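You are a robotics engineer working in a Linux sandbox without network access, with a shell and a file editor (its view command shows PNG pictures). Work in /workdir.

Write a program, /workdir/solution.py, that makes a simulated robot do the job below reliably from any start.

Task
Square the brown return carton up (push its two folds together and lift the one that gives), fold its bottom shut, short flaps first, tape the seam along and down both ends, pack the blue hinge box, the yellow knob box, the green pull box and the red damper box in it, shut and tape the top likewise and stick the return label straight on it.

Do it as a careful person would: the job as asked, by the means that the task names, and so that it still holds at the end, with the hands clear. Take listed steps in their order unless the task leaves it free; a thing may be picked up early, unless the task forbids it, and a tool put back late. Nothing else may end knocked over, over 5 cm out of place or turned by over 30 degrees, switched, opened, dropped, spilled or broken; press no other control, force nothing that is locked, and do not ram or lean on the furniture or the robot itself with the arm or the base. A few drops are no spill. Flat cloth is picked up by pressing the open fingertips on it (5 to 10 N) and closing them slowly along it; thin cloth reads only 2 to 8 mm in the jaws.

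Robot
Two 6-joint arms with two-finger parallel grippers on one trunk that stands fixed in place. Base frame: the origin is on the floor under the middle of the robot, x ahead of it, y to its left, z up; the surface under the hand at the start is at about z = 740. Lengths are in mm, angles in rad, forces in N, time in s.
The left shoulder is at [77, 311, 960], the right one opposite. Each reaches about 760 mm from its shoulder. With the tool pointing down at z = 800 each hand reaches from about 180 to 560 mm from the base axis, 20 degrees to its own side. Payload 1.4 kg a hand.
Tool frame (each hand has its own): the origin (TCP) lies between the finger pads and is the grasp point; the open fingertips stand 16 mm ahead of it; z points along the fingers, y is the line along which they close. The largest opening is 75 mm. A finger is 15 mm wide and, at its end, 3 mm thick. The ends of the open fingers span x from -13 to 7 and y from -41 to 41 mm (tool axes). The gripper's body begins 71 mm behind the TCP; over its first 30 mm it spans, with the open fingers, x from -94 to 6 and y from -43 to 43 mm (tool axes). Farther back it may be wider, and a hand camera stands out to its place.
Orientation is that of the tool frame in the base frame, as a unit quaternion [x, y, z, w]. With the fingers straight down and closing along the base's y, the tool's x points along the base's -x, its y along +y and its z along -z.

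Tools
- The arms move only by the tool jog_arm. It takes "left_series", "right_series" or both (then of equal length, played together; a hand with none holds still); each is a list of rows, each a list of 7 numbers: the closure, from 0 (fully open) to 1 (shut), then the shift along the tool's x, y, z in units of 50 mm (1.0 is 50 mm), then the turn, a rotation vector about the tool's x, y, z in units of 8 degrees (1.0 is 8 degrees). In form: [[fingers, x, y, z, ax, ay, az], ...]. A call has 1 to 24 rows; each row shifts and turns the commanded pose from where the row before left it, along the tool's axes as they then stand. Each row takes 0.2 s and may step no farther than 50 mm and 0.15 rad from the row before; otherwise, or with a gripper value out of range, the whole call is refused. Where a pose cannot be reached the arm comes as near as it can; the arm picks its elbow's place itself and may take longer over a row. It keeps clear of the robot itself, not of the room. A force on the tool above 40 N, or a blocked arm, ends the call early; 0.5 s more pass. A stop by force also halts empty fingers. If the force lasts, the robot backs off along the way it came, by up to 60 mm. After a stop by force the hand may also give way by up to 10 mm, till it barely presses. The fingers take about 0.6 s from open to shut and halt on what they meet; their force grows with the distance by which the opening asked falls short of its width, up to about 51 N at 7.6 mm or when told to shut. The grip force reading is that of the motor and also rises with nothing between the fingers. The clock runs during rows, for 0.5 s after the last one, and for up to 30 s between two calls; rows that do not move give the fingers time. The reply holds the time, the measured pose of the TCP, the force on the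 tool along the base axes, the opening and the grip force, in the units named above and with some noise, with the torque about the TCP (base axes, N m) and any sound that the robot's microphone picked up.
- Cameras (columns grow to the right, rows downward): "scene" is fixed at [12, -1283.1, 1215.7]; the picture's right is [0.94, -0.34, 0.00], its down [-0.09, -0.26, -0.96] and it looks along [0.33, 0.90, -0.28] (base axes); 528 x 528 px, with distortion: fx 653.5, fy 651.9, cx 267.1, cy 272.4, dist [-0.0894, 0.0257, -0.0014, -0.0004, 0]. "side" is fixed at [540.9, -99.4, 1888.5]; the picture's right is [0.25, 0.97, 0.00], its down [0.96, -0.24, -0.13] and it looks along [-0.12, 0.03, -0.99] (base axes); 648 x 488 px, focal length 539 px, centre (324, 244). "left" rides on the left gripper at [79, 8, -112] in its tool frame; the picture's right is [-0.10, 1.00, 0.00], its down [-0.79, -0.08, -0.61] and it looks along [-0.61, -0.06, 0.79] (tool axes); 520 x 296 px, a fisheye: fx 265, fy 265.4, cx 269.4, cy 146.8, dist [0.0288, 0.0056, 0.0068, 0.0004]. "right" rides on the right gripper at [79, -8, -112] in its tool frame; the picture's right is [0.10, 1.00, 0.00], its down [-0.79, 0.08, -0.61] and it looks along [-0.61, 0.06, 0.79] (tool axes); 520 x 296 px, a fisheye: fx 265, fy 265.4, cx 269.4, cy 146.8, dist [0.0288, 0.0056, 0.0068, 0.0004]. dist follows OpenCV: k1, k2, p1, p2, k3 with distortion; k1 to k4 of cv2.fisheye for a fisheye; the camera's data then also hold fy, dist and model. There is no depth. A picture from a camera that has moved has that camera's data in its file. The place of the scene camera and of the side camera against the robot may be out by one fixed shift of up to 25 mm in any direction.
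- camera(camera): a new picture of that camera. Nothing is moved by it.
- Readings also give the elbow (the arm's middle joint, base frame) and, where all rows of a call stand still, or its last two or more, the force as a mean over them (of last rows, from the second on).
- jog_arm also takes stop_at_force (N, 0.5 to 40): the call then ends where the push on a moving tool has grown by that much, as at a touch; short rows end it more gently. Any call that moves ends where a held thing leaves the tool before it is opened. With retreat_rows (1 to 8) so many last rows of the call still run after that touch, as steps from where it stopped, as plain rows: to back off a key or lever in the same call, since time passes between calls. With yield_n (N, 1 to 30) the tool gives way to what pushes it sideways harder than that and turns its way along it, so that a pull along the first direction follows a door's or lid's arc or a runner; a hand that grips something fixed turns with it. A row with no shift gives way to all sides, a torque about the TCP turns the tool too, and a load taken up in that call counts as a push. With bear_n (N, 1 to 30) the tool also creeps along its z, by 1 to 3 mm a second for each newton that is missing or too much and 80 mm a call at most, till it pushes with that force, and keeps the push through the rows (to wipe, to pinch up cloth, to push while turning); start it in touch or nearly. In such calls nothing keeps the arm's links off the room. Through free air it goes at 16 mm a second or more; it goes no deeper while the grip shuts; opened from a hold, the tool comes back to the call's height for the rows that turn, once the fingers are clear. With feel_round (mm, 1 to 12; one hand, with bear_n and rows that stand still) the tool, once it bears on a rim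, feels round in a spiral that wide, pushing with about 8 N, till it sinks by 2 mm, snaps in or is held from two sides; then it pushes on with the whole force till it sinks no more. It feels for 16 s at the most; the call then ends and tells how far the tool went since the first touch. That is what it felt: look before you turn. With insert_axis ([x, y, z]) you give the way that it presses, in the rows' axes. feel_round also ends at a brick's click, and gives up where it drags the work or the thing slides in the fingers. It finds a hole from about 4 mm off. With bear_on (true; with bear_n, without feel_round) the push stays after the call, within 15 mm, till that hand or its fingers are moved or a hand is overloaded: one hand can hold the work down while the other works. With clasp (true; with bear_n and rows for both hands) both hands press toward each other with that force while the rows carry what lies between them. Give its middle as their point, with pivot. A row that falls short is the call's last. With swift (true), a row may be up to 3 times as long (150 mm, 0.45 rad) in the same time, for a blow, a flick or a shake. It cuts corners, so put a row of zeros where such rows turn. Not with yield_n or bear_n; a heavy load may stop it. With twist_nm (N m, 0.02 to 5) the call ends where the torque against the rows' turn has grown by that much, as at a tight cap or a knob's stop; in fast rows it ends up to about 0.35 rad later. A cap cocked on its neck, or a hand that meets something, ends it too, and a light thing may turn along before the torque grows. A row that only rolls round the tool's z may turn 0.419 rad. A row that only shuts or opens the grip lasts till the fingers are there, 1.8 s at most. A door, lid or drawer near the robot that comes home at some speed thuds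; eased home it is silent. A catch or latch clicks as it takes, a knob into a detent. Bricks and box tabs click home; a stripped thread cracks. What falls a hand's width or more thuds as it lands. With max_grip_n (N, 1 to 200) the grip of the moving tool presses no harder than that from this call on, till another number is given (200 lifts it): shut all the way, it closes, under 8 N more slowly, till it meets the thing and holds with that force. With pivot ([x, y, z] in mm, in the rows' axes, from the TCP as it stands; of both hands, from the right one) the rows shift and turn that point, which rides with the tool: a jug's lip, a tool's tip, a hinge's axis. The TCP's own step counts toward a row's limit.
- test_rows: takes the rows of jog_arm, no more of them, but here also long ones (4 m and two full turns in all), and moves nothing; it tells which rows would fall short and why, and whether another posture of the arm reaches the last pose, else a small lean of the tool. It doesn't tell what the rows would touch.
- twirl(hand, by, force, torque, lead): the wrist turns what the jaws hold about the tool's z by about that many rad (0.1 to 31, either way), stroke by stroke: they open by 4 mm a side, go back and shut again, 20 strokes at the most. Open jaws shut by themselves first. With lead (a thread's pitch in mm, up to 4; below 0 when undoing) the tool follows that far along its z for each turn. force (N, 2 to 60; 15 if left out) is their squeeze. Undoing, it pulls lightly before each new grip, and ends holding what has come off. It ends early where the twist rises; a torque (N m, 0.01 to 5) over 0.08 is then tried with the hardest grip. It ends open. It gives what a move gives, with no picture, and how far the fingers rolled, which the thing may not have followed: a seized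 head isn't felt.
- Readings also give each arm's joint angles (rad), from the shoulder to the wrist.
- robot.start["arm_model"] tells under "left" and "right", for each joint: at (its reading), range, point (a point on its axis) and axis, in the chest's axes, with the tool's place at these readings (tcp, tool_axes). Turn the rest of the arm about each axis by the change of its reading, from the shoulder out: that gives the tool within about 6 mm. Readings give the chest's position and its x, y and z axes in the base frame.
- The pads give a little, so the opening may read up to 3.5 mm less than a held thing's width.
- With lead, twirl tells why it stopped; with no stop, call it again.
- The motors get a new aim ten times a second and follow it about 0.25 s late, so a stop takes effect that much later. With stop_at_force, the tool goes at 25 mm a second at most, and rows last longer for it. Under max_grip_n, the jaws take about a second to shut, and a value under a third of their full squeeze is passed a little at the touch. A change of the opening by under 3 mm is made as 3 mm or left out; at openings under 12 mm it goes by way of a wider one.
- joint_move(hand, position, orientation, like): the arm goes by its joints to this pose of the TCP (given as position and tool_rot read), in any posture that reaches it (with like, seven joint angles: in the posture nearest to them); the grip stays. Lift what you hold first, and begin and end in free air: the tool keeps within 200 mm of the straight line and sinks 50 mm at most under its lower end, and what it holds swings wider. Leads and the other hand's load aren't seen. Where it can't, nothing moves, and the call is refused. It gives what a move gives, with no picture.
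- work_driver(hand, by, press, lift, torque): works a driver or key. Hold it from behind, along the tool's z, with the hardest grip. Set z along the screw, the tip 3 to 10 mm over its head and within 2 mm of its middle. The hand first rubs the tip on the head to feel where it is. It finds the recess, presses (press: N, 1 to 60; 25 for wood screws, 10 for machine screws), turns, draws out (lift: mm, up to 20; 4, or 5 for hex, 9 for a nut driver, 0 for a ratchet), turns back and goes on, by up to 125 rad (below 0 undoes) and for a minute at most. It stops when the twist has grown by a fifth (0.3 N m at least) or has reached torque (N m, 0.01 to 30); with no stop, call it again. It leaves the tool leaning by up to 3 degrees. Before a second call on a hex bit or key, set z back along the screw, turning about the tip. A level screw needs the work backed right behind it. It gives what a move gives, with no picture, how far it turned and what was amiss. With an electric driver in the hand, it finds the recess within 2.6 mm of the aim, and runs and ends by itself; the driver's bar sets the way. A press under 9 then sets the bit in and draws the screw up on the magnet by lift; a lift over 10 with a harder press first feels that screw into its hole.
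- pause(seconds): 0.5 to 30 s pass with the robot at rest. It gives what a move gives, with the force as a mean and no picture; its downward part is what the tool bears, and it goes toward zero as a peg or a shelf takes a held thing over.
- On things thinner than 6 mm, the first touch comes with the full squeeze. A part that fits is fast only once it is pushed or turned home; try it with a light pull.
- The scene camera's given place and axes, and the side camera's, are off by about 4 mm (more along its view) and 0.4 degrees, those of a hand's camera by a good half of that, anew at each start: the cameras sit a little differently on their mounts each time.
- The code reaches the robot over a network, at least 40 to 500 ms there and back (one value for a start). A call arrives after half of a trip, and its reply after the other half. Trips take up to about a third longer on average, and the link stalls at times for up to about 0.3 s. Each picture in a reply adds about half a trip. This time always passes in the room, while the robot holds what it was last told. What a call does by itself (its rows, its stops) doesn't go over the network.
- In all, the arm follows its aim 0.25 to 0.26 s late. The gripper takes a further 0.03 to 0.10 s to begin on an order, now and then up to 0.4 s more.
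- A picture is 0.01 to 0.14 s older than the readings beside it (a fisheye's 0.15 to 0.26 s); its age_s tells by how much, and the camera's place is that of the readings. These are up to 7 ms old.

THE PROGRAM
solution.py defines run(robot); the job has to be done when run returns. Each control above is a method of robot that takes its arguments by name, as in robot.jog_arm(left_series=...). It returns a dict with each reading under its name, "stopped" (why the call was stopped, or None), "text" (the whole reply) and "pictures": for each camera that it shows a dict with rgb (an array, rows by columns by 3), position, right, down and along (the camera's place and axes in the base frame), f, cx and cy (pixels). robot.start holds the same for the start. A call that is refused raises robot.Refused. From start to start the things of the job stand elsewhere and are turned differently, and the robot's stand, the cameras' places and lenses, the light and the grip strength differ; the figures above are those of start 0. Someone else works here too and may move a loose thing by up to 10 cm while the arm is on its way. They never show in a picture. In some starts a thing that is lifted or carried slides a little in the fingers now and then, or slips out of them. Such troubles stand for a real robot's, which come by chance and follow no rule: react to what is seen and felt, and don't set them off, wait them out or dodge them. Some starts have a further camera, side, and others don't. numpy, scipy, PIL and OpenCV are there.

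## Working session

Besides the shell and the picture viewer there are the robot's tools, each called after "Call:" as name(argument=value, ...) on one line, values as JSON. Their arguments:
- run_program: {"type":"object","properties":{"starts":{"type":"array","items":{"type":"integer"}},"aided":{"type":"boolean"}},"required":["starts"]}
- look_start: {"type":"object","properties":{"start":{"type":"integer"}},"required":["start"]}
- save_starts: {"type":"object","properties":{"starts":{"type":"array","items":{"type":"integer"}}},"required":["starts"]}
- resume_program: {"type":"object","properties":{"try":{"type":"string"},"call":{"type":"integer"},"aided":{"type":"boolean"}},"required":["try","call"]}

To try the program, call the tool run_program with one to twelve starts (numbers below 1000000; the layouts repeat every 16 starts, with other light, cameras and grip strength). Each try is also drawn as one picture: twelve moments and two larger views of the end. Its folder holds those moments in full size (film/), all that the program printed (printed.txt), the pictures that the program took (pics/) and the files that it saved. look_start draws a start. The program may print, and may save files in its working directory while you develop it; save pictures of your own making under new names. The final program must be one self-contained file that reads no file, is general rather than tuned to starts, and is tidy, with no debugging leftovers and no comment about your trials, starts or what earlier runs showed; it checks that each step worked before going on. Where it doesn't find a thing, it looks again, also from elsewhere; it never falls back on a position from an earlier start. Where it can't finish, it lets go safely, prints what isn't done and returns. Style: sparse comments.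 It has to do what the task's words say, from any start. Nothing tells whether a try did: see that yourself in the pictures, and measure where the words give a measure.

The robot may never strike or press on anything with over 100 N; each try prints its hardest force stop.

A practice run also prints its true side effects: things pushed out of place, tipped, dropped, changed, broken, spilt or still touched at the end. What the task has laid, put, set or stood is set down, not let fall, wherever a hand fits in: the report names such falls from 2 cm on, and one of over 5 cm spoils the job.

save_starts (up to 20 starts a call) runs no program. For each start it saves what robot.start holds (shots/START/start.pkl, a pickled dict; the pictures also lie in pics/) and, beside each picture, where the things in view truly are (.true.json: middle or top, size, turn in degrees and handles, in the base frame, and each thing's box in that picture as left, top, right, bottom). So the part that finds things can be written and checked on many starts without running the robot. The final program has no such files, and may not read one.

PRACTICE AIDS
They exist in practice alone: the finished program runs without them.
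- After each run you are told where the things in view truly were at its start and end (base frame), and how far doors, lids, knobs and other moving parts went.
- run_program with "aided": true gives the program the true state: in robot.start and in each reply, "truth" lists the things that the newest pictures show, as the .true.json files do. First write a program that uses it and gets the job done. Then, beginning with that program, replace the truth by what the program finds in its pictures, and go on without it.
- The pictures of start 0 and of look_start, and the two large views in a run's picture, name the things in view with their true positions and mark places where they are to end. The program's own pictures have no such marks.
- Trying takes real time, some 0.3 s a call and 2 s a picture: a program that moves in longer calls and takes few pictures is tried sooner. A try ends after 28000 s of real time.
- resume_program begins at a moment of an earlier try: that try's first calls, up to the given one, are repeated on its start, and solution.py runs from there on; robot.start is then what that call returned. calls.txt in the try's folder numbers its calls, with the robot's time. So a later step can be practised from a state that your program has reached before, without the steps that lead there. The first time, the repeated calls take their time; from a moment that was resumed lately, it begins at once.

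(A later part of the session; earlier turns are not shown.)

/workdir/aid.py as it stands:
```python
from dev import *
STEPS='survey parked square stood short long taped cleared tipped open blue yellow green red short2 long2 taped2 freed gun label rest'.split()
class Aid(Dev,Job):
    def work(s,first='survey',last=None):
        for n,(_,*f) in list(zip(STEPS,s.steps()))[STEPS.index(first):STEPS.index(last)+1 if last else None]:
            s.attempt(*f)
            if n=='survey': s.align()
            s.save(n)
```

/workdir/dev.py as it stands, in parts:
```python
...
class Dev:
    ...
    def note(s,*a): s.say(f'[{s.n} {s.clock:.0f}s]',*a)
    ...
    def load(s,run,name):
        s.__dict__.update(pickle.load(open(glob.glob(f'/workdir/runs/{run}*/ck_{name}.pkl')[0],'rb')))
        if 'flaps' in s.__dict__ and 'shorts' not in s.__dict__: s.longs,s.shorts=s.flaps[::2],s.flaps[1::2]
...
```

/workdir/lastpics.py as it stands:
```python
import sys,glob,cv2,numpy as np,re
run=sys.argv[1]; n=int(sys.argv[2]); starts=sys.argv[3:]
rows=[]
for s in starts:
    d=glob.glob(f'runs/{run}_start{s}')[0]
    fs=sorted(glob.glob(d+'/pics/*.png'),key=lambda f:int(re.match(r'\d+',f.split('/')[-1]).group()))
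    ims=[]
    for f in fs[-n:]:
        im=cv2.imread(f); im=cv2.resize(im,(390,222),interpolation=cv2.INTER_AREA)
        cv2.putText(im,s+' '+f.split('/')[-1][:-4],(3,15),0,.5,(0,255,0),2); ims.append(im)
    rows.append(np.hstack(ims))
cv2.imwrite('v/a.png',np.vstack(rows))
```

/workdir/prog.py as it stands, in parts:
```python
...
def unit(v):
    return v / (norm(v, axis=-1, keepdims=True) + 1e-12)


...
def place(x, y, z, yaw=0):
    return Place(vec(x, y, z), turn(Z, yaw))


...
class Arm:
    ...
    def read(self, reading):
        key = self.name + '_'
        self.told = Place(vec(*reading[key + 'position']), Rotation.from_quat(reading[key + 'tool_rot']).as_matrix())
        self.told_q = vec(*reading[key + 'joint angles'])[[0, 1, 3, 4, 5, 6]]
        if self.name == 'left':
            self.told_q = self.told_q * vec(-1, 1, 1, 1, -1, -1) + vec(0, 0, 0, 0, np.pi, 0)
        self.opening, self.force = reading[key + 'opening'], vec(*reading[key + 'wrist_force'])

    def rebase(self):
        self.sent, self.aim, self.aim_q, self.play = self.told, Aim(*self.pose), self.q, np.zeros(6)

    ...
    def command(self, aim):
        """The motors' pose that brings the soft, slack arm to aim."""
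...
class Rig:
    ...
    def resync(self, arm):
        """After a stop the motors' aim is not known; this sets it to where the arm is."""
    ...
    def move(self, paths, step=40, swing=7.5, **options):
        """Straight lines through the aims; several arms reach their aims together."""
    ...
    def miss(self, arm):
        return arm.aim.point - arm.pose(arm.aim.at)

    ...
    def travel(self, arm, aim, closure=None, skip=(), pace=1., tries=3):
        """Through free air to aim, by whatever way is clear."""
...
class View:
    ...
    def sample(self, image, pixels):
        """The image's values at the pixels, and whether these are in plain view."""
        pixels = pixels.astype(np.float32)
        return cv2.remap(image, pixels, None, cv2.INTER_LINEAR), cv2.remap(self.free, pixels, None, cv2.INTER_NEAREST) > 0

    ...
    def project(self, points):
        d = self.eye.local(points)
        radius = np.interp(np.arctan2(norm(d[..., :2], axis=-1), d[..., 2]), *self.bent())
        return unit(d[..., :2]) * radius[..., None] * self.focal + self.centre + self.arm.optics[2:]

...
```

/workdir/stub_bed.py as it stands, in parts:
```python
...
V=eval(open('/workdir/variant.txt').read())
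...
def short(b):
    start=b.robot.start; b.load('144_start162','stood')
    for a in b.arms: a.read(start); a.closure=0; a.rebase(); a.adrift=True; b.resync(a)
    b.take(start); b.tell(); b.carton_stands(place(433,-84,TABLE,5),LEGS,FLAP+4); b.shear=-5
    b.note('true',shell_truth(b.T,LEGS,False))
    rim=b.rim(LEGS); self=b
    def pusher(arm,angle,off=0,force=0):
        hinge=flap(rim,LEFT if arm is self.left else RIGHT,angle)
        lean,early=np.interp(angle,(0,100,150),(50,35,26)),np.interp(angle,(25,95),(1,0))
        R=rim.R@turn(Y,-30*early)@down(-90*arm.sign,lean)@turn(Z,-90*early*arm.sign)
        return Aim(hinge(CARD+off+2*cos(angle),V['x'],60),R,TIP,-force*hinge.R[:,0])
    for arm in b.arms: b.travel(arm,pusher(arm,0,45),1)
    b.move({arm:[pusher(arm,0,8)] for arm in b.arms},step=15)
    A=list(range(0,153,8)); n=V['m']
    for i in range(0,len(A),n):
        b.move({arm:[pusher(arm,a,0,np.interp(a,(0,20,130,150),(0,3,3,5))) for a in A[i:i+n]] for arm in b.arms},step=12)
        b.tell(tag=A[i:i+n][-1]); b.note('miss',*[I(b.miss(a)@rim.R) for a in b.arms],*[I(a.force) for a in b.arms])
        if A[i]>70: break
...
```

View /workdir/v/a.png

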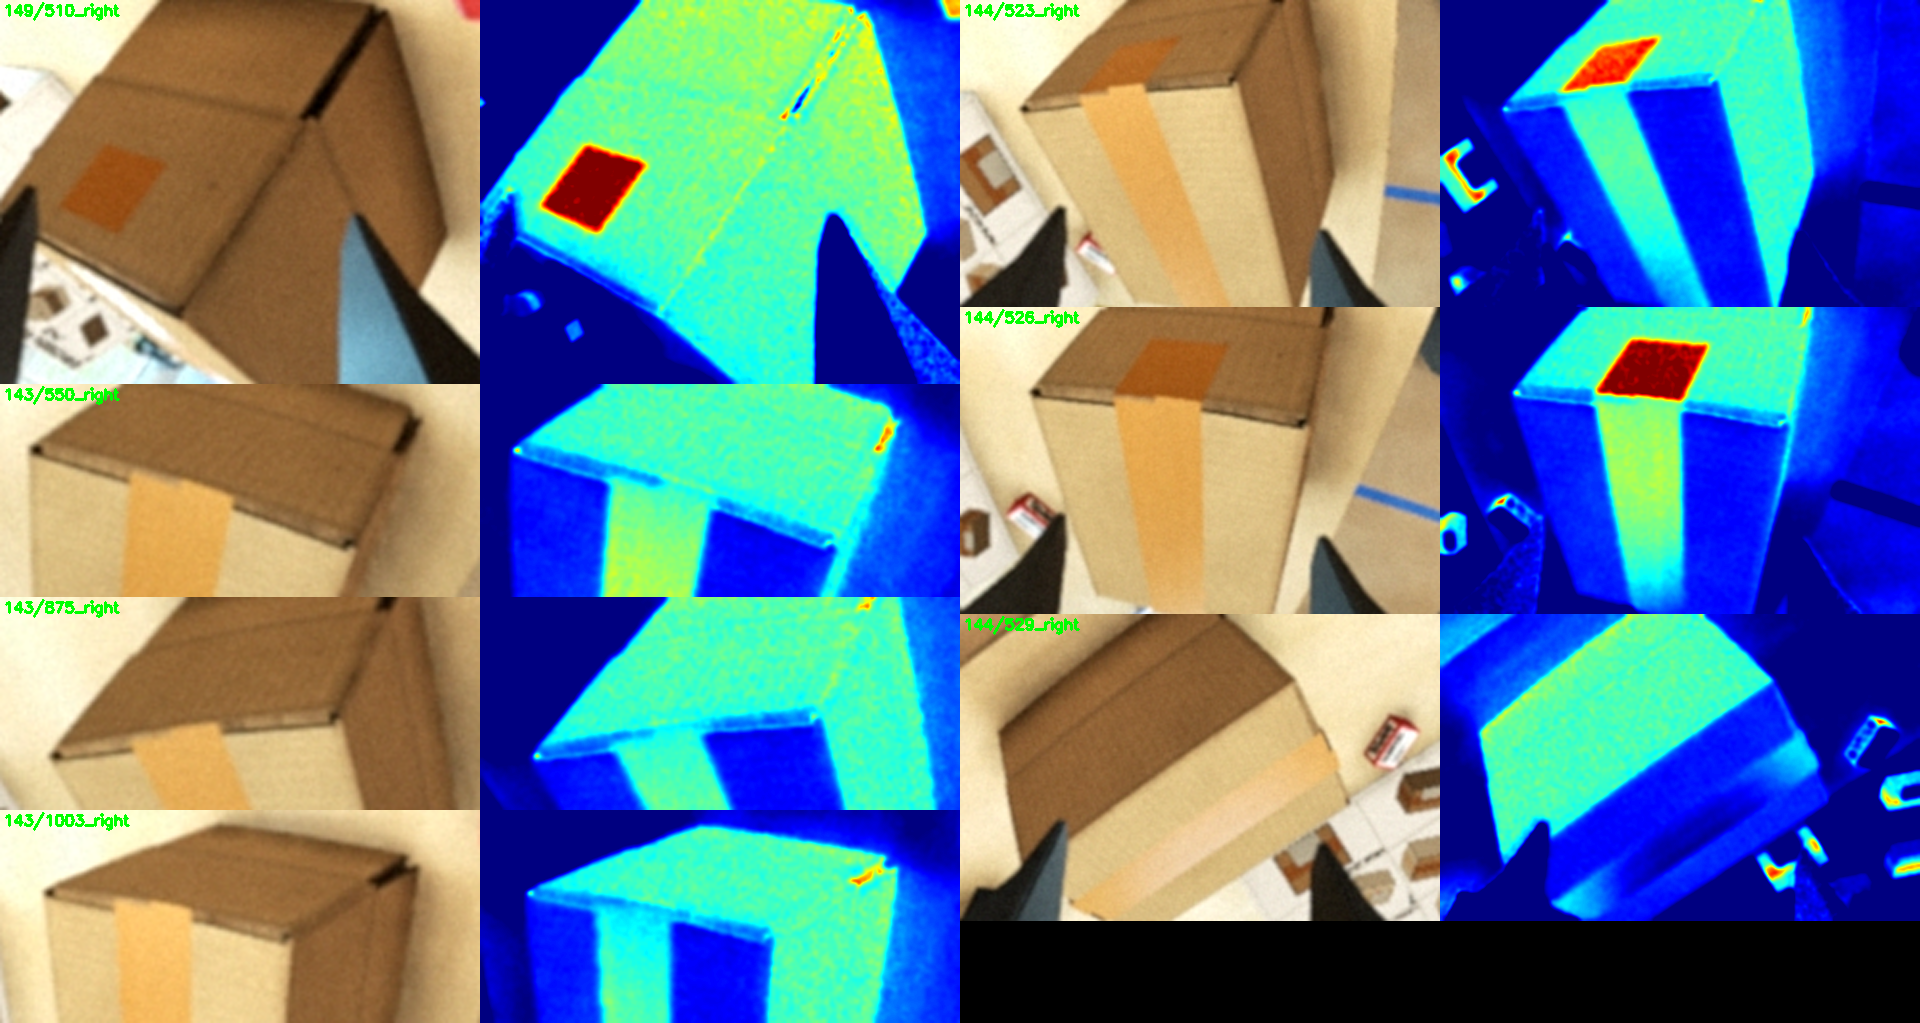

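```bash
cd /workdir && echo "dict(F=8.5,S=80,n=24,x=0,m=0)" > variant.txt; cat > t64.py <<'E'
from aid import *
import glob
for d in sorted(glob.glob('runs/14[24]_start*')+glob.glob('runs/136_start*')):
    for f in sorted(glob.glob(d+'/views_*_rim.pkl')):
        D=pickle.load(open(f,'rb'))
        if D['longs']!=(90,) or D['shorts']!=(90,): continue
        x,h=D['x'],D['height']; top=place(x[0],x[1],TABLE+h+CARD,x[2]); o=[]
        for s in (-1,1):
            pts=top(np.array([vec(0,s*HALF_L,-z) for z in range(0,75,3)])[:,None]+np.outer((-58,-8,8,58),X)); shown,cov=np.zeros((2,len(pts)),bool)
            for v in D['views']:
                tone,seen=v.sample(v.tone,v.project(pts)); orange=tone@(0,1,1); seen=seen.all(1)&(unit(v.eye.p-pts[:,0])@top.R@(s*Y)>.25)
                shown|=seen; cov|=seen&(orange[:,1:3].min(1)-orange[:,::3].mean(1)>.14)
            o.append(''.join('#' if c else '.' if sh else ' ' for c,sh in zip(cov,shown)))
        print(d[5:],f[-12:-8],int(h),'|'.join(o))
E
timeout 200 python3 t64.py | awk '{k=$1" "$3; if(!(k in s)){s[k]=1; print}}'
```

```text
136_start125 0485 177 #########################|#######################..
136_start125 1151 104                          |#########################
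136_start126 0468 177 #######################..|########################.
136_start126 1206 104 #########################|#########################
136_start127 0484 177 ######################...|#######################..
136_start127 1196 104 #########################|#####################    
136_start128 0606 177 ######################...|########################.
136_start128 1247 104 #########################|#########################
136_start129 0486 177 ########################.|########################.
136_start129 1237 104                          |#########################
136_start130 0492 177 #######################..|######################...
136_start130 1178 104 #########################|#########################
136_start131 0491 177 ########################.|.######################..
136_start131 1186 104 #########################|#########################
136_start132 0516 177 #######################..|..######################.
136_start132 1183 104 #########################|.########################
136_start133 0469 177 ########################.|######################...
136_start133 1097 104 #########################|#########################
136_start134 0489 177 ..#####################..|#######################..
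136_start134 1198 104 #########################|#########################
136_start135 0490 177 #######################..|#######################..
136_start135 1160 104 #########################|#########################
136_start136 0485 177 #######################..|#######################..
136_start136 1199 104 #########################|#########################
142_start149 0464 177 #.######################.|######################...
142_start149 1124 104 #########################|   ######################
142_start150 0487 177 ######################...|######################...
142_start150 1200 104 #########################|#########################
142_start151 0486 177 ########################.|########################.
142_start151 1209 104 #########################|#########################
142_start152 0483 177 #######################..|######################...
142_start152 1167 104 #.#######################|#########################
142_start153 0508 177 #######################..|######################...
142_start153 1194 104 #########################|#########################
142_start154 0523 177 #######################..|########################.
142_start154 1222 104                          |#.#######################
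142_start155 0490 177 ########################.|######################...
142_start155 1134 104 #########################|#########################
142_start156 0487 177 #######################..|######################...
142_start156 1178 104 .#####################   |#########################
142_start157 0486 177 ########################.|#######################..
142_start157 1154 104 #########################|#########################
142_start158 0468 177 ########################.|######################...
142_start158 1148 104                          |#########################
142_start159 0489 177 #######################..|#######################..
142_start159 1214 104 #########################|.########################
142_start160 0580 177 #######################..|######################...
142_start160 1238 104 .########################|#########################
144_start161 0484 177 ########################.|######################...
144_start162 0508 177 #####################....|#####################....
```

Call:
resume_program(try="143_start161", call=408, aided=true)

```text
start 161: the program ran to its end; ended at 834 s after 57 calls; force stops 0; side effects: none; picture: runs/151_start161/film.png
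truly, at the start (base frame, mm): brown return carton middle [509.0, 154.0, 742.0], turned -93.0 degrees; blue hinge box middle [502.0, 345.0, 759.0], turned 64.0 degrees; brown return carton inside top [464.0, 156.0, 818.0], turned -93.0 degrees; yellow knob box middle [750.0, 413.0, 759.0], turned 97.0 degrees; green pull box middle [523.0, 512.0, 755.0], turned -48.0 degrees; red damper box middle [682.0, 186.0, 754.0], turned 134.0 degrees; return label middle [572.0, -398.0, 815.0], turned -61.0 degrees; brown return carton back bottom flap middle [413.0, 9.0, 751.0], turned to 0.0 degrees (shut 90.0, open 0.0); brown return carton right bottom flap middle [416.0, -27.0, 744.0], turned to -0.0 degrees (shut 90.0, open 0.0); brown return carton front bottom flap middle [420.0, 158.0, 742.0], turned to 0.0 degrees (shut 90.0, open 0.0); brown return carton back wall middle [502.0, 5.0, 751.0], turned to 178.0 degrees (shut 90.0, open 0.0); brown return carton left bottom flap middle [425.0, 193.0, 748.0], turned to 0.0 degrees (shut 90.0, open 0.0); brown return carton left wall middle [510.0, 189.0, 748.0], turned to 2.0 degrees (shut 90.0, open 0.0); brown return carton back top flap middle [591.0, 1.0, 751.0], turned to 0.0 degrees (shut 90.0, open 0.0); red tape gun middle [567.0, -196.0, 769.0], turned 2.0 degrees; brown return carton front top flap middle [597.0, 150.0, 742.0], turned to 0.0 degrees (shut 90.0, open 0.0)
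truly, at the end (base frame, mm): brown return carton middle [364.0, -119.0, 866.0], turned -90.0 degrees; blue hinge box middle [502.0, 345.0, 759.0], turned 64.0 degrees; brown return carton inside top [441.0, -119.0, 911.0], turned -90.0 degrees; yellow knob box middle [750.0, 413.0, 759.0], turned 97.0 degrees; green pull box middle [523.0, 512.0, 755.0], turned -48.0 degrees; red damper box middle [682.0, 186.0, 754.0], turned 134.0 degrees; return label middle [572.0, -398.0, 815.0], turned -61.0 degrees; brown return carton front bottom flap middle [402.0, -119.0, 917.0], turned to 90.4 degrees (shut 90.0, open 0.0); brown return carton front top flap middle [365.0, -119.0, 778.0], turned to 1.4 degrees (shut 90.0, open 0.0); brown return carton right bottom flap middle [440.0, -190.0, 911.0], turned to 93.8 degrees (shut 90.0, open 0.0); brown return carton right wall middle [442.0, -228.0, 866.0], turned to 91.6 degrees (shut 90.0, open 0.0); brown return carton left bottom flap middle [442.0, -43.0, 909.0], turned to 97.0 degrees (shut 90.0, open 0.0); brown return carton back bottom flap middle [480.0, -114.0, 917.0], turned to 90.6 degrees (shut 90.0, open 0.0); brown return carton right top flap middle [442.0, -228.0, 782.0], turned to 0.0 degrees (shut 90.0, open 0.0); brown return carton left wall middle [440.0, -5.0, 866.0], turned to 91.6 degrees (shut 90.0, open 0.0); brown return carton left top flap middle [440.0, -5.0, 782.0], turned to -0.0 degrees (shut 90.0, open 0.0)
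truly, parts that move: brown return carton back bottom flap turns from 90 (shut) to 0 (open) degrees: 0 at the start, 0 to 90.6 on the way, 90.6 at the end; brown return carton right bottom flap turns from 90 (shut) to 0 (open) degrees: -0 at the start, -0 to 93.9 on the way, 93.8 at the end; brown return carton front bottom flap turns from 90 (shut) to 0 (open) degrees: 0 at the start, 0 to 90.5 on the way, 90.4 at the end; brown return carton back wall turns from 90 (shut) to 0 (open) degrees: 178 at the start, 88.3 to 178 on the way, 88.4 at the end; brown return carton left bottom flap turns from 90 (shut) to 0 (open) degrees: 0 at the start, 0 to 97.9 on the way, 97 at the end; brown return carton left wall turns from 90 (shut) to 0 (open) degrees: 2 at the start, 2 to 91.7 on the way, 91.6 at the end; brown return carton back top flap turns from 90 (shut) to 0 (open) degrees: 0 at the start, 0 to 2 on the way, 1.5 at the end; brown return carton front top flap turns from 90 (shut) to 0 (open) degrees: 0 at the start, 0 to 1.9 on the way, 1.4 at the end
```

Call:
resume_program(try="143_start162", call=285, aided=true)

```text
start 162: the program ran to its end; ended at 534 s after 1 calls; force stops 0; side effects: return carton left bottom is still touched; return carton back bottom is still touched; return carton right bottom is still touched; return carton front bottom is still touched; picture: runs/152_start162/film.png
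truly, at the start (base frame, mm): brown return carton middle [481.0, 154.0, 742.0], turned -81.0 degrees; blue hinge box middle [693.0, 468.0, 759.0], turned -124.0 degrees; brown return carton inside top [437.0, 148.0, 818.0], turned -81.0 degrees; yellow knob box middle [566.0, 566.0, 759.0], turned 174.0 degrees; green pull box middle [677.0, 343.0, 755.0], turned -7.0 degrees; red damper box middle [432.0, 487.0, 754.0], turned 161.0 degrees; return label middle [706.0, -369.0, 815.0], turned -103.0 degrees; brown return carton back bottom flap middle [416.0, -7.0, 751.0], turned to 0.0 degrees (shut 90.0, open 0.0); brown return carton right bottom flap middle [425.0, -41.0, 744.0], turned to -0.0 degrees (shut 90.0, open 0.0); brown return carton front bottom flap middle [393.0, 141.0, 742.0], turned to 0.0 degrees (shut 90.0, open 0.0); brown return carton left bottom flap middle [391.0, 176.0, 748.0], turned to 0.0 degrees (shut 90.0, open 0.0); brown return carton back wall middle [503.0, 6.0, 751.0], turned to 178.0 degrees (shut 90.0, open 0.0); brown return carton right wall middle [509.0, -29.0, 744.0], turned to 2.0 degrees (shut 90.0, open 0.0); brown return carton left wall middle [475.0, 189.0, 748.0], turned to 2.0 degrees (shut 90.0, open 0.0); brown return carton back top flap middle [591.0, 20.0, 751.0], turned to 0.0 degrees (shut 90.0, open 0.0); brown return carton right top flap middle [593.0, -16.0, 744.0], turned to -0.0 degrees (shut 90.0, open 0.0)
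truly, at the end (base frame, mm): brown return carton middle [382.0, -43.0, 866.0], turned -44.0 degrees; blue hinge box middle [693.0, 468.0, 759.0], turned -124.0 degrees; brown return carton inside top [435.0, 12.0, 911.0], turned -44.0 degrees; yellow knob box middle [566.0, 566.0, 759.0], turned 174.0 degrees; green pull box middle [677.0, 343.0, 755.0], turned -7.0 degrees; red damper box middle [432.0, 487.0, 754.0], turned 161.0 degrees; return label middle [706.0, -369.0, 815.0], turned -103.0 degrees; brown return carton front bottom flap middle [379.0, -46.0, 955.0], turned to -5.7 degrees (shut 90.0, open 0.0); brown return carton left bottom flap middle [367.0, -6.0, 951.0], turned to 6.4 degrees (shut 90.0, open 0.0); brown return carton right bottom flap middle [526.0, -157.0, 951.0], turned to 4.0 degrees (shut 90.0, open 0.0); brown return carton back wall middle [512.0, -119.0, 866.0], turned to 167.4 degrees (shut 90.0, open 0.0); brown return carton right wall middle [525.0, -159.0, 866.0], turned to 12.5 degrees (shut 90.0, open 0.0); brown return carton back bottom flap middle [514.0, -117.0, 955.0], turned to -3.5 degrees (shut 90.0, open 0.0); brown return carton left wall middle [369.0, -3.0, 866.0], turned to 12.5 degrees (shut 90.0, open 0.0); brown return carton right top flap middle [525.0, -159.0, 782.0], turned to 0.0 degrees (shut 90.0, open 0.0); brown return carton back top flap middle [513.0, -118.0, 778.0], turned to -2.0 degrees (shut 90.0, open 0.0)
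truly, parts that move: brown return carton back bottom flap turns from 90 (shut) to 0 (open) degrees: 0 at the start, -3.5 to 1.4 on the way, -3.5 at the end; brown return carton right bottom flap turns from 90 (shut) to 0 (open) degrees: -0 at the start, -0.3 to 4 on the way, 4 at the end; brown return carton front bottom flap turns from 90 (shut) to 0 (open) degrees: 0 at the start, -5.7 to 0.2 on the way, -5.7 at the end; brown return carton left bottom flap turns from 90 (shut) to 0 (open) degrees: 0 at the start, 0 to 6.4 on the way, 6.4 at the end; brown return carton back wall turns from 90 (shut) to 0 (open) degrees: 178 at the start, 95.5 to 178 on the way, 167.4 at the end; brown return carton right wall turns from 90 (shut) to 0 (open) degrees: 2 at the start, 2 to 84.5 on the way, 12.5 at the end; brown return carton left wall turns from 90 (shut) to 0 (open) degrees: 2 at the start, 2 to 84.5 on the way, 12.5 at the end; brown return carton back top flap turns from 90 (shut) to 0 (open) degrees: 0 at the start, -2 to 0.3 on the way, -2 at the end
```

```bash
cd /workdir; tail -n 2 runs/151*/log.txt runs/152*/log.txt | cut -c1-330; python3 lastpics.py 151 3 161; python3 -c "
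import cv2; a=cv2.imread('v/a.png'); cv2.imwrite('v/a.png',cv2.resize(a,None,fx=1.6,fy=1.6,interpolation=cv2.INTER_CUBIC))"
```

```text
==> runs/151_start161/log.txt <==
[392 804s]  heard: snap
[409 834s] tape [ 70  45 100]

==> runs/152_start162/log.txt <==
[1 0s]  carton [382 -43 866] yaw -44 tilt 90 | bb -4 bt -2 fb -6 lb 6 lw 12 rb 4 rw 12
[1 0s] [447.  -81.   46.  -72.4  -3.5   6.4  -5.7   4. ] [435.2, -22.0, 930.8] [458.4, -156.9, 909.8] [-3.6, 5.9, 7.5] [1.8, -4.4, 7.8]
```

View /workdir/v/a.png

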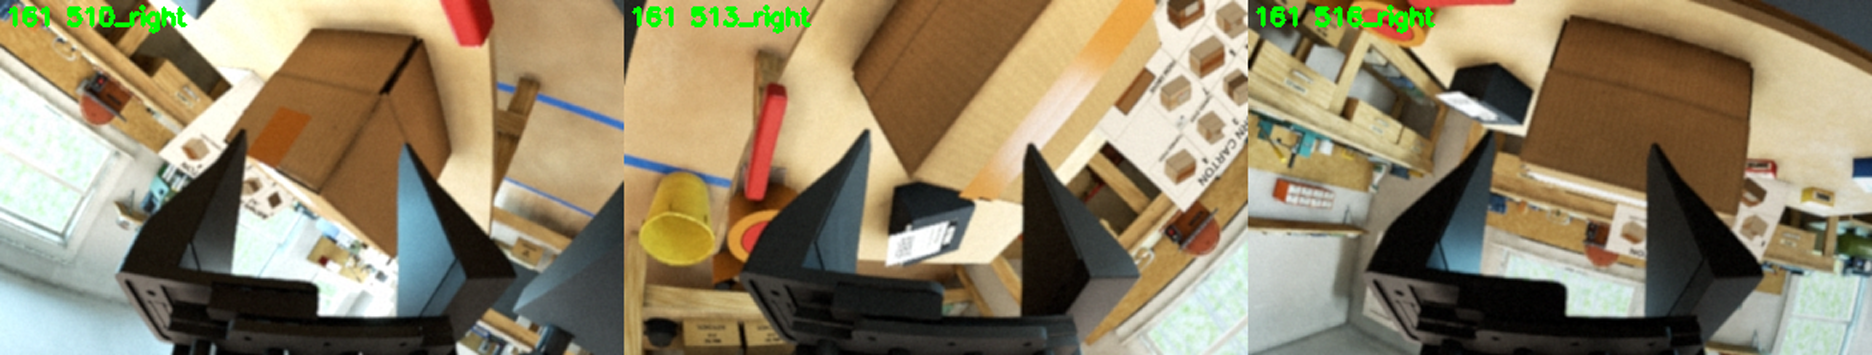

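```bash
cd /workdir && python3 - <<'E'
s=open('stub_bed.py').read()
s=s.replace("a.closure=0; a.rebase(); a.adrift=True; b.resync(a)","a.closure=1; a.rebase()")
s=s.replace("""    for arm in b.arms: b.travel(arm,pusher(arm,0,45),1)
    b.move({arm:[pusher(arm,0,8)] for arm in b.arms},step=15)
""","""    x=V['x']; V['x']=0
    for arm in b.arms:
        for off in (45,30,20,8): arm.sent=arm.command(pusher(arm,0,off))
    b.note('miss0',*[I(b.miss(a)@rim.R) for a in b.arms]); V['x']=x
    if x: b.move({arm:[pusher(arm,0,14),pusher(arm,0,8)] for arm in b.arms},step=15)
""")
open('stub_bed.py','w').write(s)
E
cp stub_bed.py solution.py; echo "dict(F=8.5,S=80,n=24,x=0,m=2)" > variant.txt
```

```text
(no output)
```

Call:
resume_program(try="143_start162", call=284, aided=true)

```text
start 162: the program ran to its end; ended at 537 s after 13 calls; force stops 0; side effects: return carton left bottom is still touched; return carton front bottom is still touched; picture: runs/153_start162/film.png
truly, at the start (base frame, mm): brown return carton middle [481.0, 154.0, 742.0], turned -81.0 degrees; blue hinge box middle [693.0, 468.0, 759.0], turned -124.0 degrees; brown return carton inside top [437.0, 148.0, 818.0], turned -81.0 degrees; yellow knob box middle [566.0, 566.0, 759.0], turned 174.0 degrees; green pull box middle [677.0, 343.0, 755.0], turned -7.0 degrees; red damper box middle [432.0, 487.0, 754.0], turned 161.0 degrees; return label middle [706.0, -369.0, 815.0], turned -103.0 degrees; brown return carton back bottom flap middle [416.0, -7.0, 751.0], turned to 0.0 degrees (shut 90.0, open 0.0); brown return carton right bottom flap middle [425.0, -41.0, 744.0], turned to -0.0 degrees (shut 90.0, open 0.0); brown return carton front bottom flap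 middle [393.0, 141.0, 742.0], turned to 0.0 degrees (shut 90.0, open 0.0); brown return carton left bottom flap middle [391.0, 176.0, 748.0], turned to 0.0 degrees (shut 90.0, open 0.0); brown return carton back wall middle [503.0, 6.0, 751.0], turned to 178.0 degrees (shut 90.0, open 0.0); brown return carton right wall middle [509.0, -29.0, 744.0], turned to 2.0 degrees (shut 90.0, open 0.0); brown return carton left wall middle [475.0, 189.0, 748.0], turned to 2.0 degrees (shut 90.0, open 0.0); brown return carton back top flap middle [591.0, 20.0, 751.0], turned to 0.0 degrees (shut 90.0, open 0.0); brown return carton right top flap middle [593.0, -16.0, 744.0], turned to -0.0 degrees (shut 90.0, open 0.0)
truly, at the end (base frame, mm): brown return carton middle [468.0, -130.0, 866.0], turned -28.0 degrees; blue hinge box middle [693.0, 468.0, 759.0], turned -124.0 degrees; brown return carton inside top [504.0, -62.0, 911.0], turned -28.0 degrees; yellow knob box middle [566.0, 566.0, 759.0], turned 174.0 degrees; green pull box middle [677.0, 343.0, 755.0], turned -7.0 degrees; red damper box middle [432.0, 487.0, 754.0], turned 161.0 degrees; return label middle [706.0, -369.0, 815.0], turned -103.0 degrees; brown return carton left bottom flap middle [439.0, -44.0, 951.0], turned to 3.0 degrees (shut 90.0, open 0.0); brown return carton front bottom flap middle [469.0, -130.0, 955.0], turned to 0.4 degrees (shut 90.0, open 0.0); brown return carton left wall middle [438.0, -42.0, 866.0], turned to 54.1 degrees (shut 90.0, open 0.0); brown return carton left top flap middle [438.0, -42.0, 782.0], turned to 0.0 degrees (shut 90.0, open 0.0); brown return carton front top flap middle [468.0, -130.0, 778.0], turned to -0.2 degrees (shut 90.0, open 0.0); brown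 return carton back bottom flap middle [605.0, -59.0, 955.0], turned to -1.4 degrees (shut 90.0, open 0.0); brown return carton back wall middle [604.0, -60.0, 866.0], turned to 125.9 degrees (shut 90.0, open 0.0); brown return carton right bottom flap middle [634.0, -147.0, 951.0], turned to 1.0 degrees (shut 90.0, open 0.0); brown return carton right wall middle [635.0, -148.0, 866.0], turned to 54.1 degrees (shut 90.0, open 0.0)
truly, parts that move: brown return carton back bottom flap turns from 90 (shut) to 0 (open) degrees: 0 at the start, -1.5 to 1.4 on the way, -1.4 at the end; brown return carton right bottom flap turns from 90 (shut) to 0 (open) degrees: -0 at the start, -0.3 to 8 on the way, 1 at the end; brown return carton front bottom flap turns from 90 (shut) to 0 (open) degrees: 0 at the start, -2.7 to 1.1 on the way, 0.4 at the end; brown return carton left bottom flap turns from 90 (shut) to 0 (open) degrees: 0 at the start, 0 to 11 on the way, 3 at the end; brown return carton back wall turns from 90 (shut) to 0 (open) degrees: 178 at the start, 95.5 to 178 on the way, 125.9 at the end; brown return carton right wall turns from 90 (shut) to 0 (open) degrees: 2 at the start, 2 to 84.5 on the way, 54.1 at the end; brown return carton left wall turns from 90 (shut) to 0 (open) degrees: 2 at the start, 2 to 84.5 on the way, 54.1 at the end; brown return carton back top flap turns from 90 (shut) to 0 (open) degrees: 0 at the start, 0 to 0.3 on the way, 0.3 at the end
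```

```bash
cd /workdir && echo "dict(F=8.5,S=80,n=24,x=14,m=2)" > variant.txt
```

```text
(no output)
```

Call:
resume_program(try="143_start162", call=284, aided=true)

```text
start 162: the program ran to its end; ended at 539 s after 14 calls; force stops 0; side effects: return carton left bottom is still touched; return carton right bottom is still touched; picture: runs/154_start162/film.png
truly, at the start (base frame, mm): brown return carton middle [481.0, 154.0, 742.0], turned -81.0 degrees; blue hinge box middle [693.0, 468.0, 759.0], turned -124.0 degrees; brown return carton inside top [437.0, 148.0, 818.0], turned -81.0 degrees; yellow knob box middle [566.0, 566.0, 759.0], turned 174.0 degrees; green pull box middle [677.0, 343.0, 755.0], turned -7.0 degrees; red damper box middle [432.0, 487.0, 754.0], turned 161.0 degrees; return label middle [706.0, -369.0, 815.0], turned -103.0 degrees; brown return carton back bottom flap middle [416.0, -7.0, 751.0], turned to 0.0 degrees (shut 90.0, open 0.0); brown return carton right bottom flap middle [425.0, -41.0, 744.0], turned to -0.0 degrees (shut 90.0, open 0.0); brown return carton front bottom flap middle [393.0, 141.0, 742.0], turned to 0.0 degrees (shut 90.0, open 0.0); brown return carton left bottom flap middle [391.0, 176.0, 748.0], turned to 0.0 degrees (shut 90.0, open 0.0); brown return carton back wall middle [503.0, 6.0, 751.0], turned to 178.0 degrees (shut 90.0, open 0.0); brown return carton right wall middle [509.0, -29.0, 744.0], turned to 2.0 degrees (shut 90.0, open 0.0); brown return carton left wall middle [475.0, 189.0, 748.0], turned to 2.0 degrees (shut 90.0, open 0.0); brown return carton back top flap middle [591.0, 20.0, 751.0], turned to 0.0 degrees (shut 90.0, open 0.0);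 brown return carton right top flap middle [593.0, -16.0, 744.0], turned to -0.0 degrees (shut 90.0, open 0.0)
truly, at the end (base frame, mm): brown return carton middle [373.0, -101.0, 866.0], turned -76.0 degrees; blue hinge box middle [693.0, 468.0, 759.0], turned -124.0 degrees; brown return carton inside top [447.0, -82.0, 911.0], turned -76.0 degrees; yellow knob box middle [566.0, 566.0, 759.0], turned 174.0 degrees; green pull box middle [677.0, 343.0, 755.0], turned -7.0 degrees; red damper box middle [432.0, 487.0, 754.0], turned 161.0 degrees; return label middle [706.0, -369.0, 815.0], turned -103.0 degrees; brown return carton right bottom flap middle [468.0, -156.0, 917.0], turned to 83.5 degrees (shut 90.0, open 0.0); brown return carton left bottom flap middle [428.0, -14.0, 918.0], turned to 83.3 degrees (shut 90.0, open 0.0); brown return carton right wall middle [476.0, -193.0, 866.0], turned to 87.3 degrees (shut 90.0, open 0.0); brown return carton left wall middle [420.0, 24.0, 866.0], turned to 87.3 degrees (shut 90.0, open 0.0); brown return carton front bottom flap middle [372.0, -101.0, 955.0], turned to -1.5 degrees (shut 90.0, open 0.0); brown return carton back bottom flap middle [524.0, -69.0, 955.0], turned to -1.6 degrees (shut 90.0, open 0.0); brown return carton back wall middle [523.0, -69.0, 866.0], turned to 92.7 degrees (shut 90.0, open 0.0); brown return carton right top flap middle [476.0, -193.0, 782.0], turned to 0.0 degrees (shut 90.0, open 0.0); brown return carton left top flap middle [420.0, 23.0, 782.0], turned to 0.0 degrees (shut 90.0, open 0.0)
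truly, parts that move: brown return carton back bottom flap turns from 90 (shut) to 0 (open) degrees: 0 at the start, -5 to 1.4 on the way, -1.6 at the end; brown return carton right bottom flap turns from 90 (shut) to 0 (open) degrees: -0 at the start, -0.3 to 83.5 on the way, 83.5 at the end; brown return carton front bottom flap turns from 90 (shut) to 0 (open) degrees: 0 at the start, -5.8 to 0.2 on the way, -1.5 at the end; brown return carton left bottom flap turns from 90 (shut) to 0 (open) degrees: 0 at the start, 0 to 83.3 on the way, 83.3 at the end; brown return carton back wall turns from 90 (shut) to 0 (open) degrees: 178 at the start, 92.7 to 178 on the way, 92.7 at the end; brown return carton right wall turns from 90 (shut) to 0 (open) degrees: 2 at the start, 2 to 87.3 on the way, 87.3 at the end; brown return carton left wall turns from 90 (shut) to 0 (open) degrees: 2 at the start, 2 to 87.3 on the way, 87.3 at the end; brown return carton back top flap turns from 90 (shut) to 0 (open) degrees: 0 at the start, 0 to 0.3 on the way, 0.3 at the end
```

```bash
cd /workdir; cat runs/153*/log.txt runs/154*/log.txt | cut -c1-200
```

```text
[260 477s]  carton [355 -85 866] yaw -85 tilt 90 | bb 1 ft 1 lw 84 rw 84
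[260 477s] true [432.  -85.    5.4  -5.    1.4  -0.    0.2  -0.3]
[260 477s] miss0 [ 1 -2 -1] [-3  0  5]
[262 530s] 8 carton [354 -85 866] yaw -84 tilt 90 | bb 1 ft 1 lb 5 lw 84 rb 5 rw 84
[262 530s] miss [ 1 -3  0] [-2  1  5] [0 2 0] [ 1 -3  0]
[264 531s] 24 carton [389 -81 866] yaw -61 tilt 90 | bb -2 fb -2 ft 1 lb 7 lw 58 rb 1 rw 58
[264 531s] miss [-1 -6  2] [-1  2  9] [-1  4  1] [ 2 -3  1]
[266 532s] 40 carton [ 413 -125  867] yaw -46 tilt 90 | bb -1 ft 1 lb 3 lw 63 rb 1 rw 63
[266 532s] miss [5 3 4] [ 6 -6  7] [-1  0 -1] [-2  0 -1]
[268 534s] 56 carton [ 432 -131  867] yaw -40 tilt 90 | bb -1 fb 1 ft 1 lb 3 lw 63 rb 1 rw 63
[268 534s] miss [ 7 -3  9] [ 3 -3  9] [-2  1 -1] [-3  1 -2]
[270 535s] 72 carton [ 450 -132  866] yaw -33 tilt 90 | bb -1 fb 1 lb 3 lw 62 rb 1 rw 62
[270 535s] miss [ 6 -6  9] [3 2 8] [-4  3 -1] [-2 -1  0]
[272 537s] 88 carton [ 462 -128  866] yaw -28 tilt 90 | bb -1 lb 3 lw 54 rb 1 rw 54
[272 537s] miss [  1 -11   4] [-2  8  4] [-3  2  2] [-4 -3  1]
[260 477s]  carton [355 -85 866] yaw -85 tilt 90 | bb 1 ft 1 lw 84 rw 84
[260 477s] true [432.  -85.    5.4  -5.    1.4  -0.    0.2  -0.3]
[260 477s] miss0 [ 1 -2 -1] [-3  0  5]
[263 531s] 8 carton [359 -93 866] yaw -77 tilt 90 | bb 1 ft 1 lb 5 lw 84 rb 3 rw 84
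[263 531s] miss [ 1 -3  1] [-3  0  6] [-1  2  0] [ 2 -2  0]
[265 532s] 24 carton [360 -93 866] yaw -76 tilt 90 | bb 1 ft 1 lb 17 lw 83 rb 14 rw 83
[265 532s] miss [-1 -8  4] [-6  8  6] [-3  5  0] [ 1 -5  2]
[267 534s] 40 carton [361 -93 866] yaw -75 tilt 90 | fb -1 ft 1 lb 31 lw 83 rb 22 rw 83
[267 534s] miss [ -2 -11   2] [-9 15  4] [-2  5  2] [-1 -5  2]
[269 535s] 56 carton [362 -93 866] yaw -75 tilt 90 | bb -3 fb -4 ft 1 lb 47 lw 83 rb 38 rw 83
[269 535s] miss [ -3 -11  -2] [-9 16 -2] [-2  6  5] [ 0 -5  3]
[271 537s] 72 carton [365 -94 866] yaw -75 tilt 90 | bb -5 fb -6 ft 1 lb 57 lw 84 rb 54 rw 84
[271 537s] miss [ -4 -12 -10] [-10  16  -9] [-4  6  8] [-2 -7  6]
[273 538s] 88 carton [367 -99 866] yaw -76 tilt 90 | bb -2 fb -2 ft 1 lb 83 lw 87 rb 84 rw 87
[273 538s] miss [-8 -7 -7] [-6 12 -7] [0 4 3] [-1 -4  7]
```

```bash
cd /workdir; echo "dict(F=8.5,S=80,n=24,x=8,m=24)" > variant.txt
```

```text
(no output)
```

Call:
resume_program(try="143_start162", call=284, aided=true)

```text
start 162: the program ran to its end; ended at 537 s after 5 calls; force stops 0; side effects: none; picture: runs/155_start162/film.png
truly, at the start (base frame, mm): brown return carton middle [481.0, 154.0, 742.0], turned -81.0 degrees; blue hinge box middle [693.0, 468.0, 759.0], turned -124.0 degrees; brown return carton inside top [437.0, 148.0, 818.0], turned -81.0 degrees; yellow knob box middle [566.0, 566.0, 759.0], turned 174.0 degrees; green pull box middle [677.0, 343.0, 755.0], turned -7.0 degrees; red damper box middle [432.0, 487.0, 754.0], turned 161.0 degrees; return label middle [706.0, -369.0, 815.0], turned -103.0 degrees; brown return carton back bottom flap middle [416.0, -7.0, 751.0], turned to 0.0 degrees (shut 90.0, open 0.0); brown return carton right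 bottom flap middle [425.0, -41.0, 744.0], turned to -0.0 degrees (shut 90.0, open 0.0); brown return carton front bottom flap middle [393.0, 141.0, 742.0], turned to 0.0 degrees (shut 90.0, open 0.0); brown return carton left bottom flap middle [391.0, 176.0, 748.0], turned to 0.0 degrees (shut 90.0, open 0.0); brown return carton back wall middle [503.0, 6.0, 751.0], turned to 178.0 degrees (shut 90.0, open 0.0); brown return carton right wall middle [509.0, -29.0, 744.0], turned to 2.0 degrees (shut 90.0, open 0.0); brown return carton left wall middle [475.0, 189.0, 748.0], turned to 2.0 degrees (shut 90.0, open 0.0); brown return carton back top flap middle [591.0, 20.0, 751.0], turned to 0.0 degrees (shut 90.0, open 0.0); brown return carton right top flap middle [593.0, -16.0, 744.0], turned to -0.0 degrees (shut 90.0, open 0.0)
truly, at the end (base frame, mm): brown return carton middle [502.0, -136.0, 866.0], turned -19.0 degrees; blue hinge box middle [693.0, 468.0, 759.0], turned -124.0 degrees; yellow knob box middle [566.0, 566.0, 759.0], turned 174.0 degrees; green pull box middle [677.0, 343.0, 755.0], turned -7.0 degrees; red damper box middle [432.0, 487.0, 754.0], turned 161.0 degrees; return label middle [706.0, -369.0, 815.0], turned -103.0 degrees; brown return carton left wall middle [451.0, -45.0, 866.0], turned to 62.9 degrees (shut 90.0, open 0.0); brown return carton front top flap middle [502.0, -136.0, 778.0], turned to -0.2 degrees (shut 90.0, open 0.0); brown return carton left top flap middle [451.0, -45.0, 782.0], turned to -0.0 degrees (shut 90.0, open 0.0); brown return carton left bottom flap middle [451.0, -46.0, 951.0], turned to 1.5 degrees (shut 90.0, open 0.0); brown return carton front bottom flap middle [502.0, -136.0, 955.0],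 turned to 0.0 degrees (shut 90.0, open 0.0); brown return carton back wall middle [610.0, -28.0, 866.0], turned to 117.1 degrees (shut 90.0, open 0.0); brown return carton back top flap middle [610.0, -29.0, 778.0], turned to 0.9 degrees (shut 90.0, open 0.0); brown return carton right wall middle [662.0, -119.0, 866.0], turned to 62.9 degrees (shut 90.0, open 0.0); brown return carton back bottom flap middle [610.0, -28.0, 955.0], turned to -0.9 degrees (shut 90.0, open 0.0); brown return carton right top flap middle [661.0, -119.0, 782.0], turned to 0.0 degrees (shut 90.0, open 0.0)
truly, parts that move: brown return carton back bottom flap turns from 90 (shut) to 0 (open) degrees: 0 at the start, -0.9 to 1.4 on the way, -0.9 at the end; brown return carton right bottom flap turns from 90 (shut) to 0 (open) degrees: -0 at the start, -0.3 to 0.9 on the way, 0.9 at the end; brown return carton front bottom flap turns from 90 (shut) to 0 (open) degrees: 0 at the start, 0 to 0.2 on the way, 0 at the end; brown return carton left bottom flap turns from 90 (shut) to 0 (open) degrees: 0 at the start, 0 to 2 on the way, 1.5 at the end; brown return carton back wall turns from 90 (shut) to 0 (open) degrees: 178 at the start, 95.5 to 178 on the way, 117.1 at the end; brown return carton right wall turns from 90 (shut) to 0 (open) degrees: 2 at the start, 2 to 84.5 on the way, 62.9 at the end; brown return carton left wall turns from 90 (shut) to 0 (open) degrees: 2 at the start, 2 to 84.5 on the way, 62.9 at the end; brown return carton back top flap turns from 90 (shut) to 0 (open) degrees: 0 at the start, 0 to 0.9 on the way, 0.9 at the end
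```

```bash
cd /workdir && echo "dict(F=8.5,S=80,n=24,x=15,m=24)" > variant.txt
```

```text
(no output)
```

Call:
resume_program(try="143_start162", call=284, aided=true)

```text
start 162: the program ran to its end; ended at 537 s after 5 calls; force stops 0; side effects: none; picture: runs/156_start162/film.png
truly, at the start (base frame, mm): brown return carton middle [481.0, 154.0, 742.0], turned -81.0 degrees; blue hinge box middle [693.0, 468.0, 759.0], turned -124.0 degrees; brown return carton inside top [437.0, 148.0, 818.0], turned -81.0 degrees; yellow knob box middle [566.0, 566.0, 759.0], turned 174.0 degrees; green pull box middle [677.0, 343.0, 755.0], turned -7.0 degrees; red damper box middle [432.0, 487.0, 754.0], turned 161.0 degrees; return label middle [706.0, -369.0, 815.0], turned -103.0 degrees; brown return carton back bottom flap middle [416.0, -7.0, 751.0], turned to 0.0 degrees (shut 90.0, open 0.0); brown return carton right bottom flap middle [425.0, -41.0, 744.0], turned to -0.0 degrees (shut 90.0, open 0.0); brown return carton front bottom flap middle [393.0, 141.0, 742.0], turned to 0.0 degrees (shut 90.0, open 0.0); brown return carton left bottom flap middle [391.0, 176.0, 748.0], turned to 0.0 degrees (shut 90.0, open 0.0); brown return carton back wall middle [503.0, 6.0, 751.0], turned to 178.0 degrees (shut 90.0, open 0.0); brown return carton right wall middle [509.0, -29.0, 744.0], turned to 2.0 degrees (shut 90.0, open 0.0); brown return carton left wall middle [475.0, 189.0, 748.0], turned to 2.0 degrees (shut 90.0, open 0.0); brown return carton back top flap middle [591.0, 20.0, 751.0], turned to 0.0 degrees (shut 90.0, open 0.0); brown return carton right top flap middle [593.0, -16.0, 744.0], turned to -0.0 degrees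 (shut 90.0, open 0.0)
truly, at the end (base frame, mm): brown return carton middle [505.0, -134.0, 866.0], turned -16.0 degrees; blue hinge box middle [693.0, 468.0, 759.0], turned -124.0 degrees; yellow knob box middle [566.0, 566.0, 759.0], turned 174.0 degrees; green pull box middle [677.0, 343.0, 755.0], turned -7.0 degrees; red damper box middle [432.0, 487.0, 754.0], turned 161.0 degrees; return label middle [706.0, -369.0, 815.0], turned -103.0 degrees; brown return carton left wall middle [450.0, -45.0, 866.0], turned to 63.2 degrees (shut 90.0, open 0.0); brown return carton front top flap middle [505.0, -134.0, 778.0], turned to -0.5 degrees (shut 90.0, open 0.0); brown return carton left top flap middle [450.0, -45.0, 782.0], turned to -0.0 degrees (shut 90.0, open 0.0); brown return carton left bottom flap middle [450.0, -46.0, 951.0], turned to 1.5 degrees (shut 90.0, open 0.0); brown return carton front bottom flap middle [505.0, -133.0, 955.0], turned to 0.2 degrees (shut 90.0, open 0.0); brown return carton back wall middle [608.0, -20.0, 866.0], turned to 116.8 degrees (shut 90.0, open 0.0); brown return carton right wall middle [664.0, -109.0, 866.0], turned to 63.2 degrees (shut 90.0, open 0.0); brown return carton back top flap middle [608.0, -21.0, 778.0], turned to 1.0 degrees (shut 90.0, open 0.0); brown return carton back bottom flap middle [608.0, -20.0, 955.0], turned to -0.8 degrees (shut 90.0, open 0.0); brown return carton right top flap middle [663.0, -109.0, 782.0], turned to 0.0 degrees (shut 90.0, open 0.0)
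truly, parts that move: brown return carton back bottom flap turns from 90 (shut) to 0 (open) degrees: 0 at the start, -0.8 to 1.4 on the way, -0.8 at the end; brown return carton right bottom flap turns from 90 (shut) to 0 (open) degrees: -0 at the start, -0.3 to 0.9 on the way, 0.9 at the end; brown return carton front bottom flap turns from 90 (shut) to 0 (open) degrees: 0 at the start, 0 to 0.2 on the way, 0.2 at the end; brown return carton left bottom flap turns from 90 (shut) to 0 (open) degrees: 0 at the start, 0 to 2.3 on the way, 1.5 at the end; brown return carton back wall turns from 90 (shut) to 0 (open) degrees: 178 at the start, 95.5 to 178 on the way, 116.8 at the end; brown return carton right wall turns from 90 (shut) to 0 (open) degrees: 2 at the start, 2 to 84.5 on the way, 63.2 at the end; brown return carton left wall turns from 90 (shut) to 0 (open) degrees: 2 at the start, 2 to 84.5 on the way, 63.2 at the end; brown return carton back top flap turns from 90 (shut) to 0 (open) degrees: 0 at the start, 0 to 1 on the way, 1 at the end
```

```bash
cd /workdir && echo "dict(F=8.5,S=80,n=24,x=-7,m=24)" > variant.txt
```

```text
(no output)
```

Call:
resume_program(try="143_start162", call=284, aided=true)

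```text
start 162: the program ran to its end; ended at 537 s after 5 calls; force stops 0; side effects: return carton left bottom is still touched; return carton back bottom is still touched; return carton right bottom is still touched; picture: runs/157_start162/film.png
truly, at the start (base frame, mm): brown return carton middle [481.0, 154.0, 742.0], turned -81.0 degrees; blue hinge box middle [693.0, 468.0, 759.0], turned -124.0 degrees; brown return carton inside top [437.0, 148.0, 818.0], turned -81.0 degrees; yellow knob box middle [566.0, 566.0, 759.0], turned 174.0 degrees; green pull box middle [677.0, 343.0, 755.0], turned -7.0 degrees; red damper box middle [432.0, 487.0, 754.0], turned 161.0 degrees; return label middle [706.0, -369.0, 815.0], turned -103.0 degrees; brown return carton back bottom flap middle [416.0, -7.0, 751.0], turned to 0.0 degrees (shut 90.0, open 0.0); brown return carton right bottom flap middle [425.0, -41.0, 744.0], turned to -0.0 degrees (shut 90.0, open 0.0); brown return carton front bottom flap middle [393.0, 141.0, 742.0], turned to 0.0 degrees (shut 90.0, open 0.0); brown return carton left bottom flap middle [391.0, 176.0, 748.0], turned to 0.0 degrees (shut 90.0, open 0.0); brown return carton back wall middle [503.0, 6.0, 751.0], turned to 178.0 degrees (shut 90.0, open 0.0); brown return carton right wall middle [509.0, -29.0, 744.0], turned to 2.0 degrees (shut 90.0, open 0.0); brown return carton left wall middle [475.0, 189.0, 748.0], turned to 2.0 degrees (shut 90.0, open 0.0); brown return carton back top flap middle [591.0, 20.0, 751.0], turned to 0.0 degrees (shut 90.0, open 0.0); brown return carton right top flap middle [593.0, -16.0, 744.0], turned to -0.0 degrees (shut 90.0, open 0.0)
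truly, at the end (base frame, mm): brown return carton middle [389.0, -34.0, 867.0], turned -53.0 degrees; blue hinge box middle [693.0, 468.0, 759.0], turned -124.0 degrees; brown return carton inside top [450.0, 13.0, 911.0], turned -53.0 degrees; yellow knob box middle [566.0, 566.0, 759.0], turned 174.0 degrees; green pull box middle [677.0, 343.0, 755.0], turned -7.0 degrees; red damper box middle [432.0, 487.0, 754.0], turned 161.0 degrees; return label middle [706.0, -369.0, 815.0], turned -103.0 degrees; brown return carton right wall middle [510.0, -172.0, 867.0], turned to 10.7 degrees (shut 90.0, open 0.0); brown return carton left wall middle [381.0, 6.0, 867.0], turned to 10.7 degrees (shut 90.0, open 0.0); brown return carton left bottom flap middle [380.0, 5.0, 951.0], turned to 4.2 degrees (shut 90.0, open 0.0); brown return carton front bottom flap middle [388.0, -34.0, 956.0], turned to -3.5 degrees (shut 90.0, open 0.0); brown return carton back wall middle [502.0, -132.0, 866.0], turned to 169.3 degrees (shut 90.0, open 0.0); brown return carton right top flap middle [510.0, -173.0, 782.0], turned to 0.0 degrees (shut 90.0, open 0.0); brown return carton back top flap middle [502.0, -133.0, 778.0], turned to -0.8 degrees (shut 90.0, open 0.0); brown return carton right bottom flap middle [512.0, -171.0, 952.0], turned to 2.4 degrees (shut 90.0, open 0.0); brown return carton back bottom flap middle [504.0, -131.0, 955.0], turned to -1.8 degrees (shut 90.0, open 0.0)
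truly, parts that move: brown return carton back bottom flap turns from 90 (shut) to 0 (open) degrees: 0 at the start, -2.2 to 1.4 on the way, -1.8 at the end; brown return carton right bottom flap turns from 90 (shut) to 0 (open) degrees: -0 at the start, -0.3 to 2.9 on the way, 2.4 at the end; brown return carton front bottom flap turns from 90 (shut) to 0 (open) degrees: 0 at the start, -4.4 to 0.2 on the way, -3.5 at the end; brown return carton left bottom flap turns from 90 (shut) to 0 (open) degrees: 0 at the start, 0 to 5.1 on the way, 4.2 at the end; brown return carton back wall turns from 90 (shut) to 0 (open) degrees: 178 at the start, 95.5 to 178 on the way, 169.3 at the end; brown return carton right wall turns from 90 (shut) to 0 (open) degrees: 2 at the start, 2 to 84.5 on the way, 10.7 at the end; brown return carton left wall turns from 90 (shut) to 0 (open) degrees: 2 at the start, 2 to 84.5 on the way, 10.7 at the end; brown return carton back top flap turns from 90 (shut) to 0 (open) degrees: 0 at the start, -1.1 to 0.3 on the way, -0.8 at the end
```

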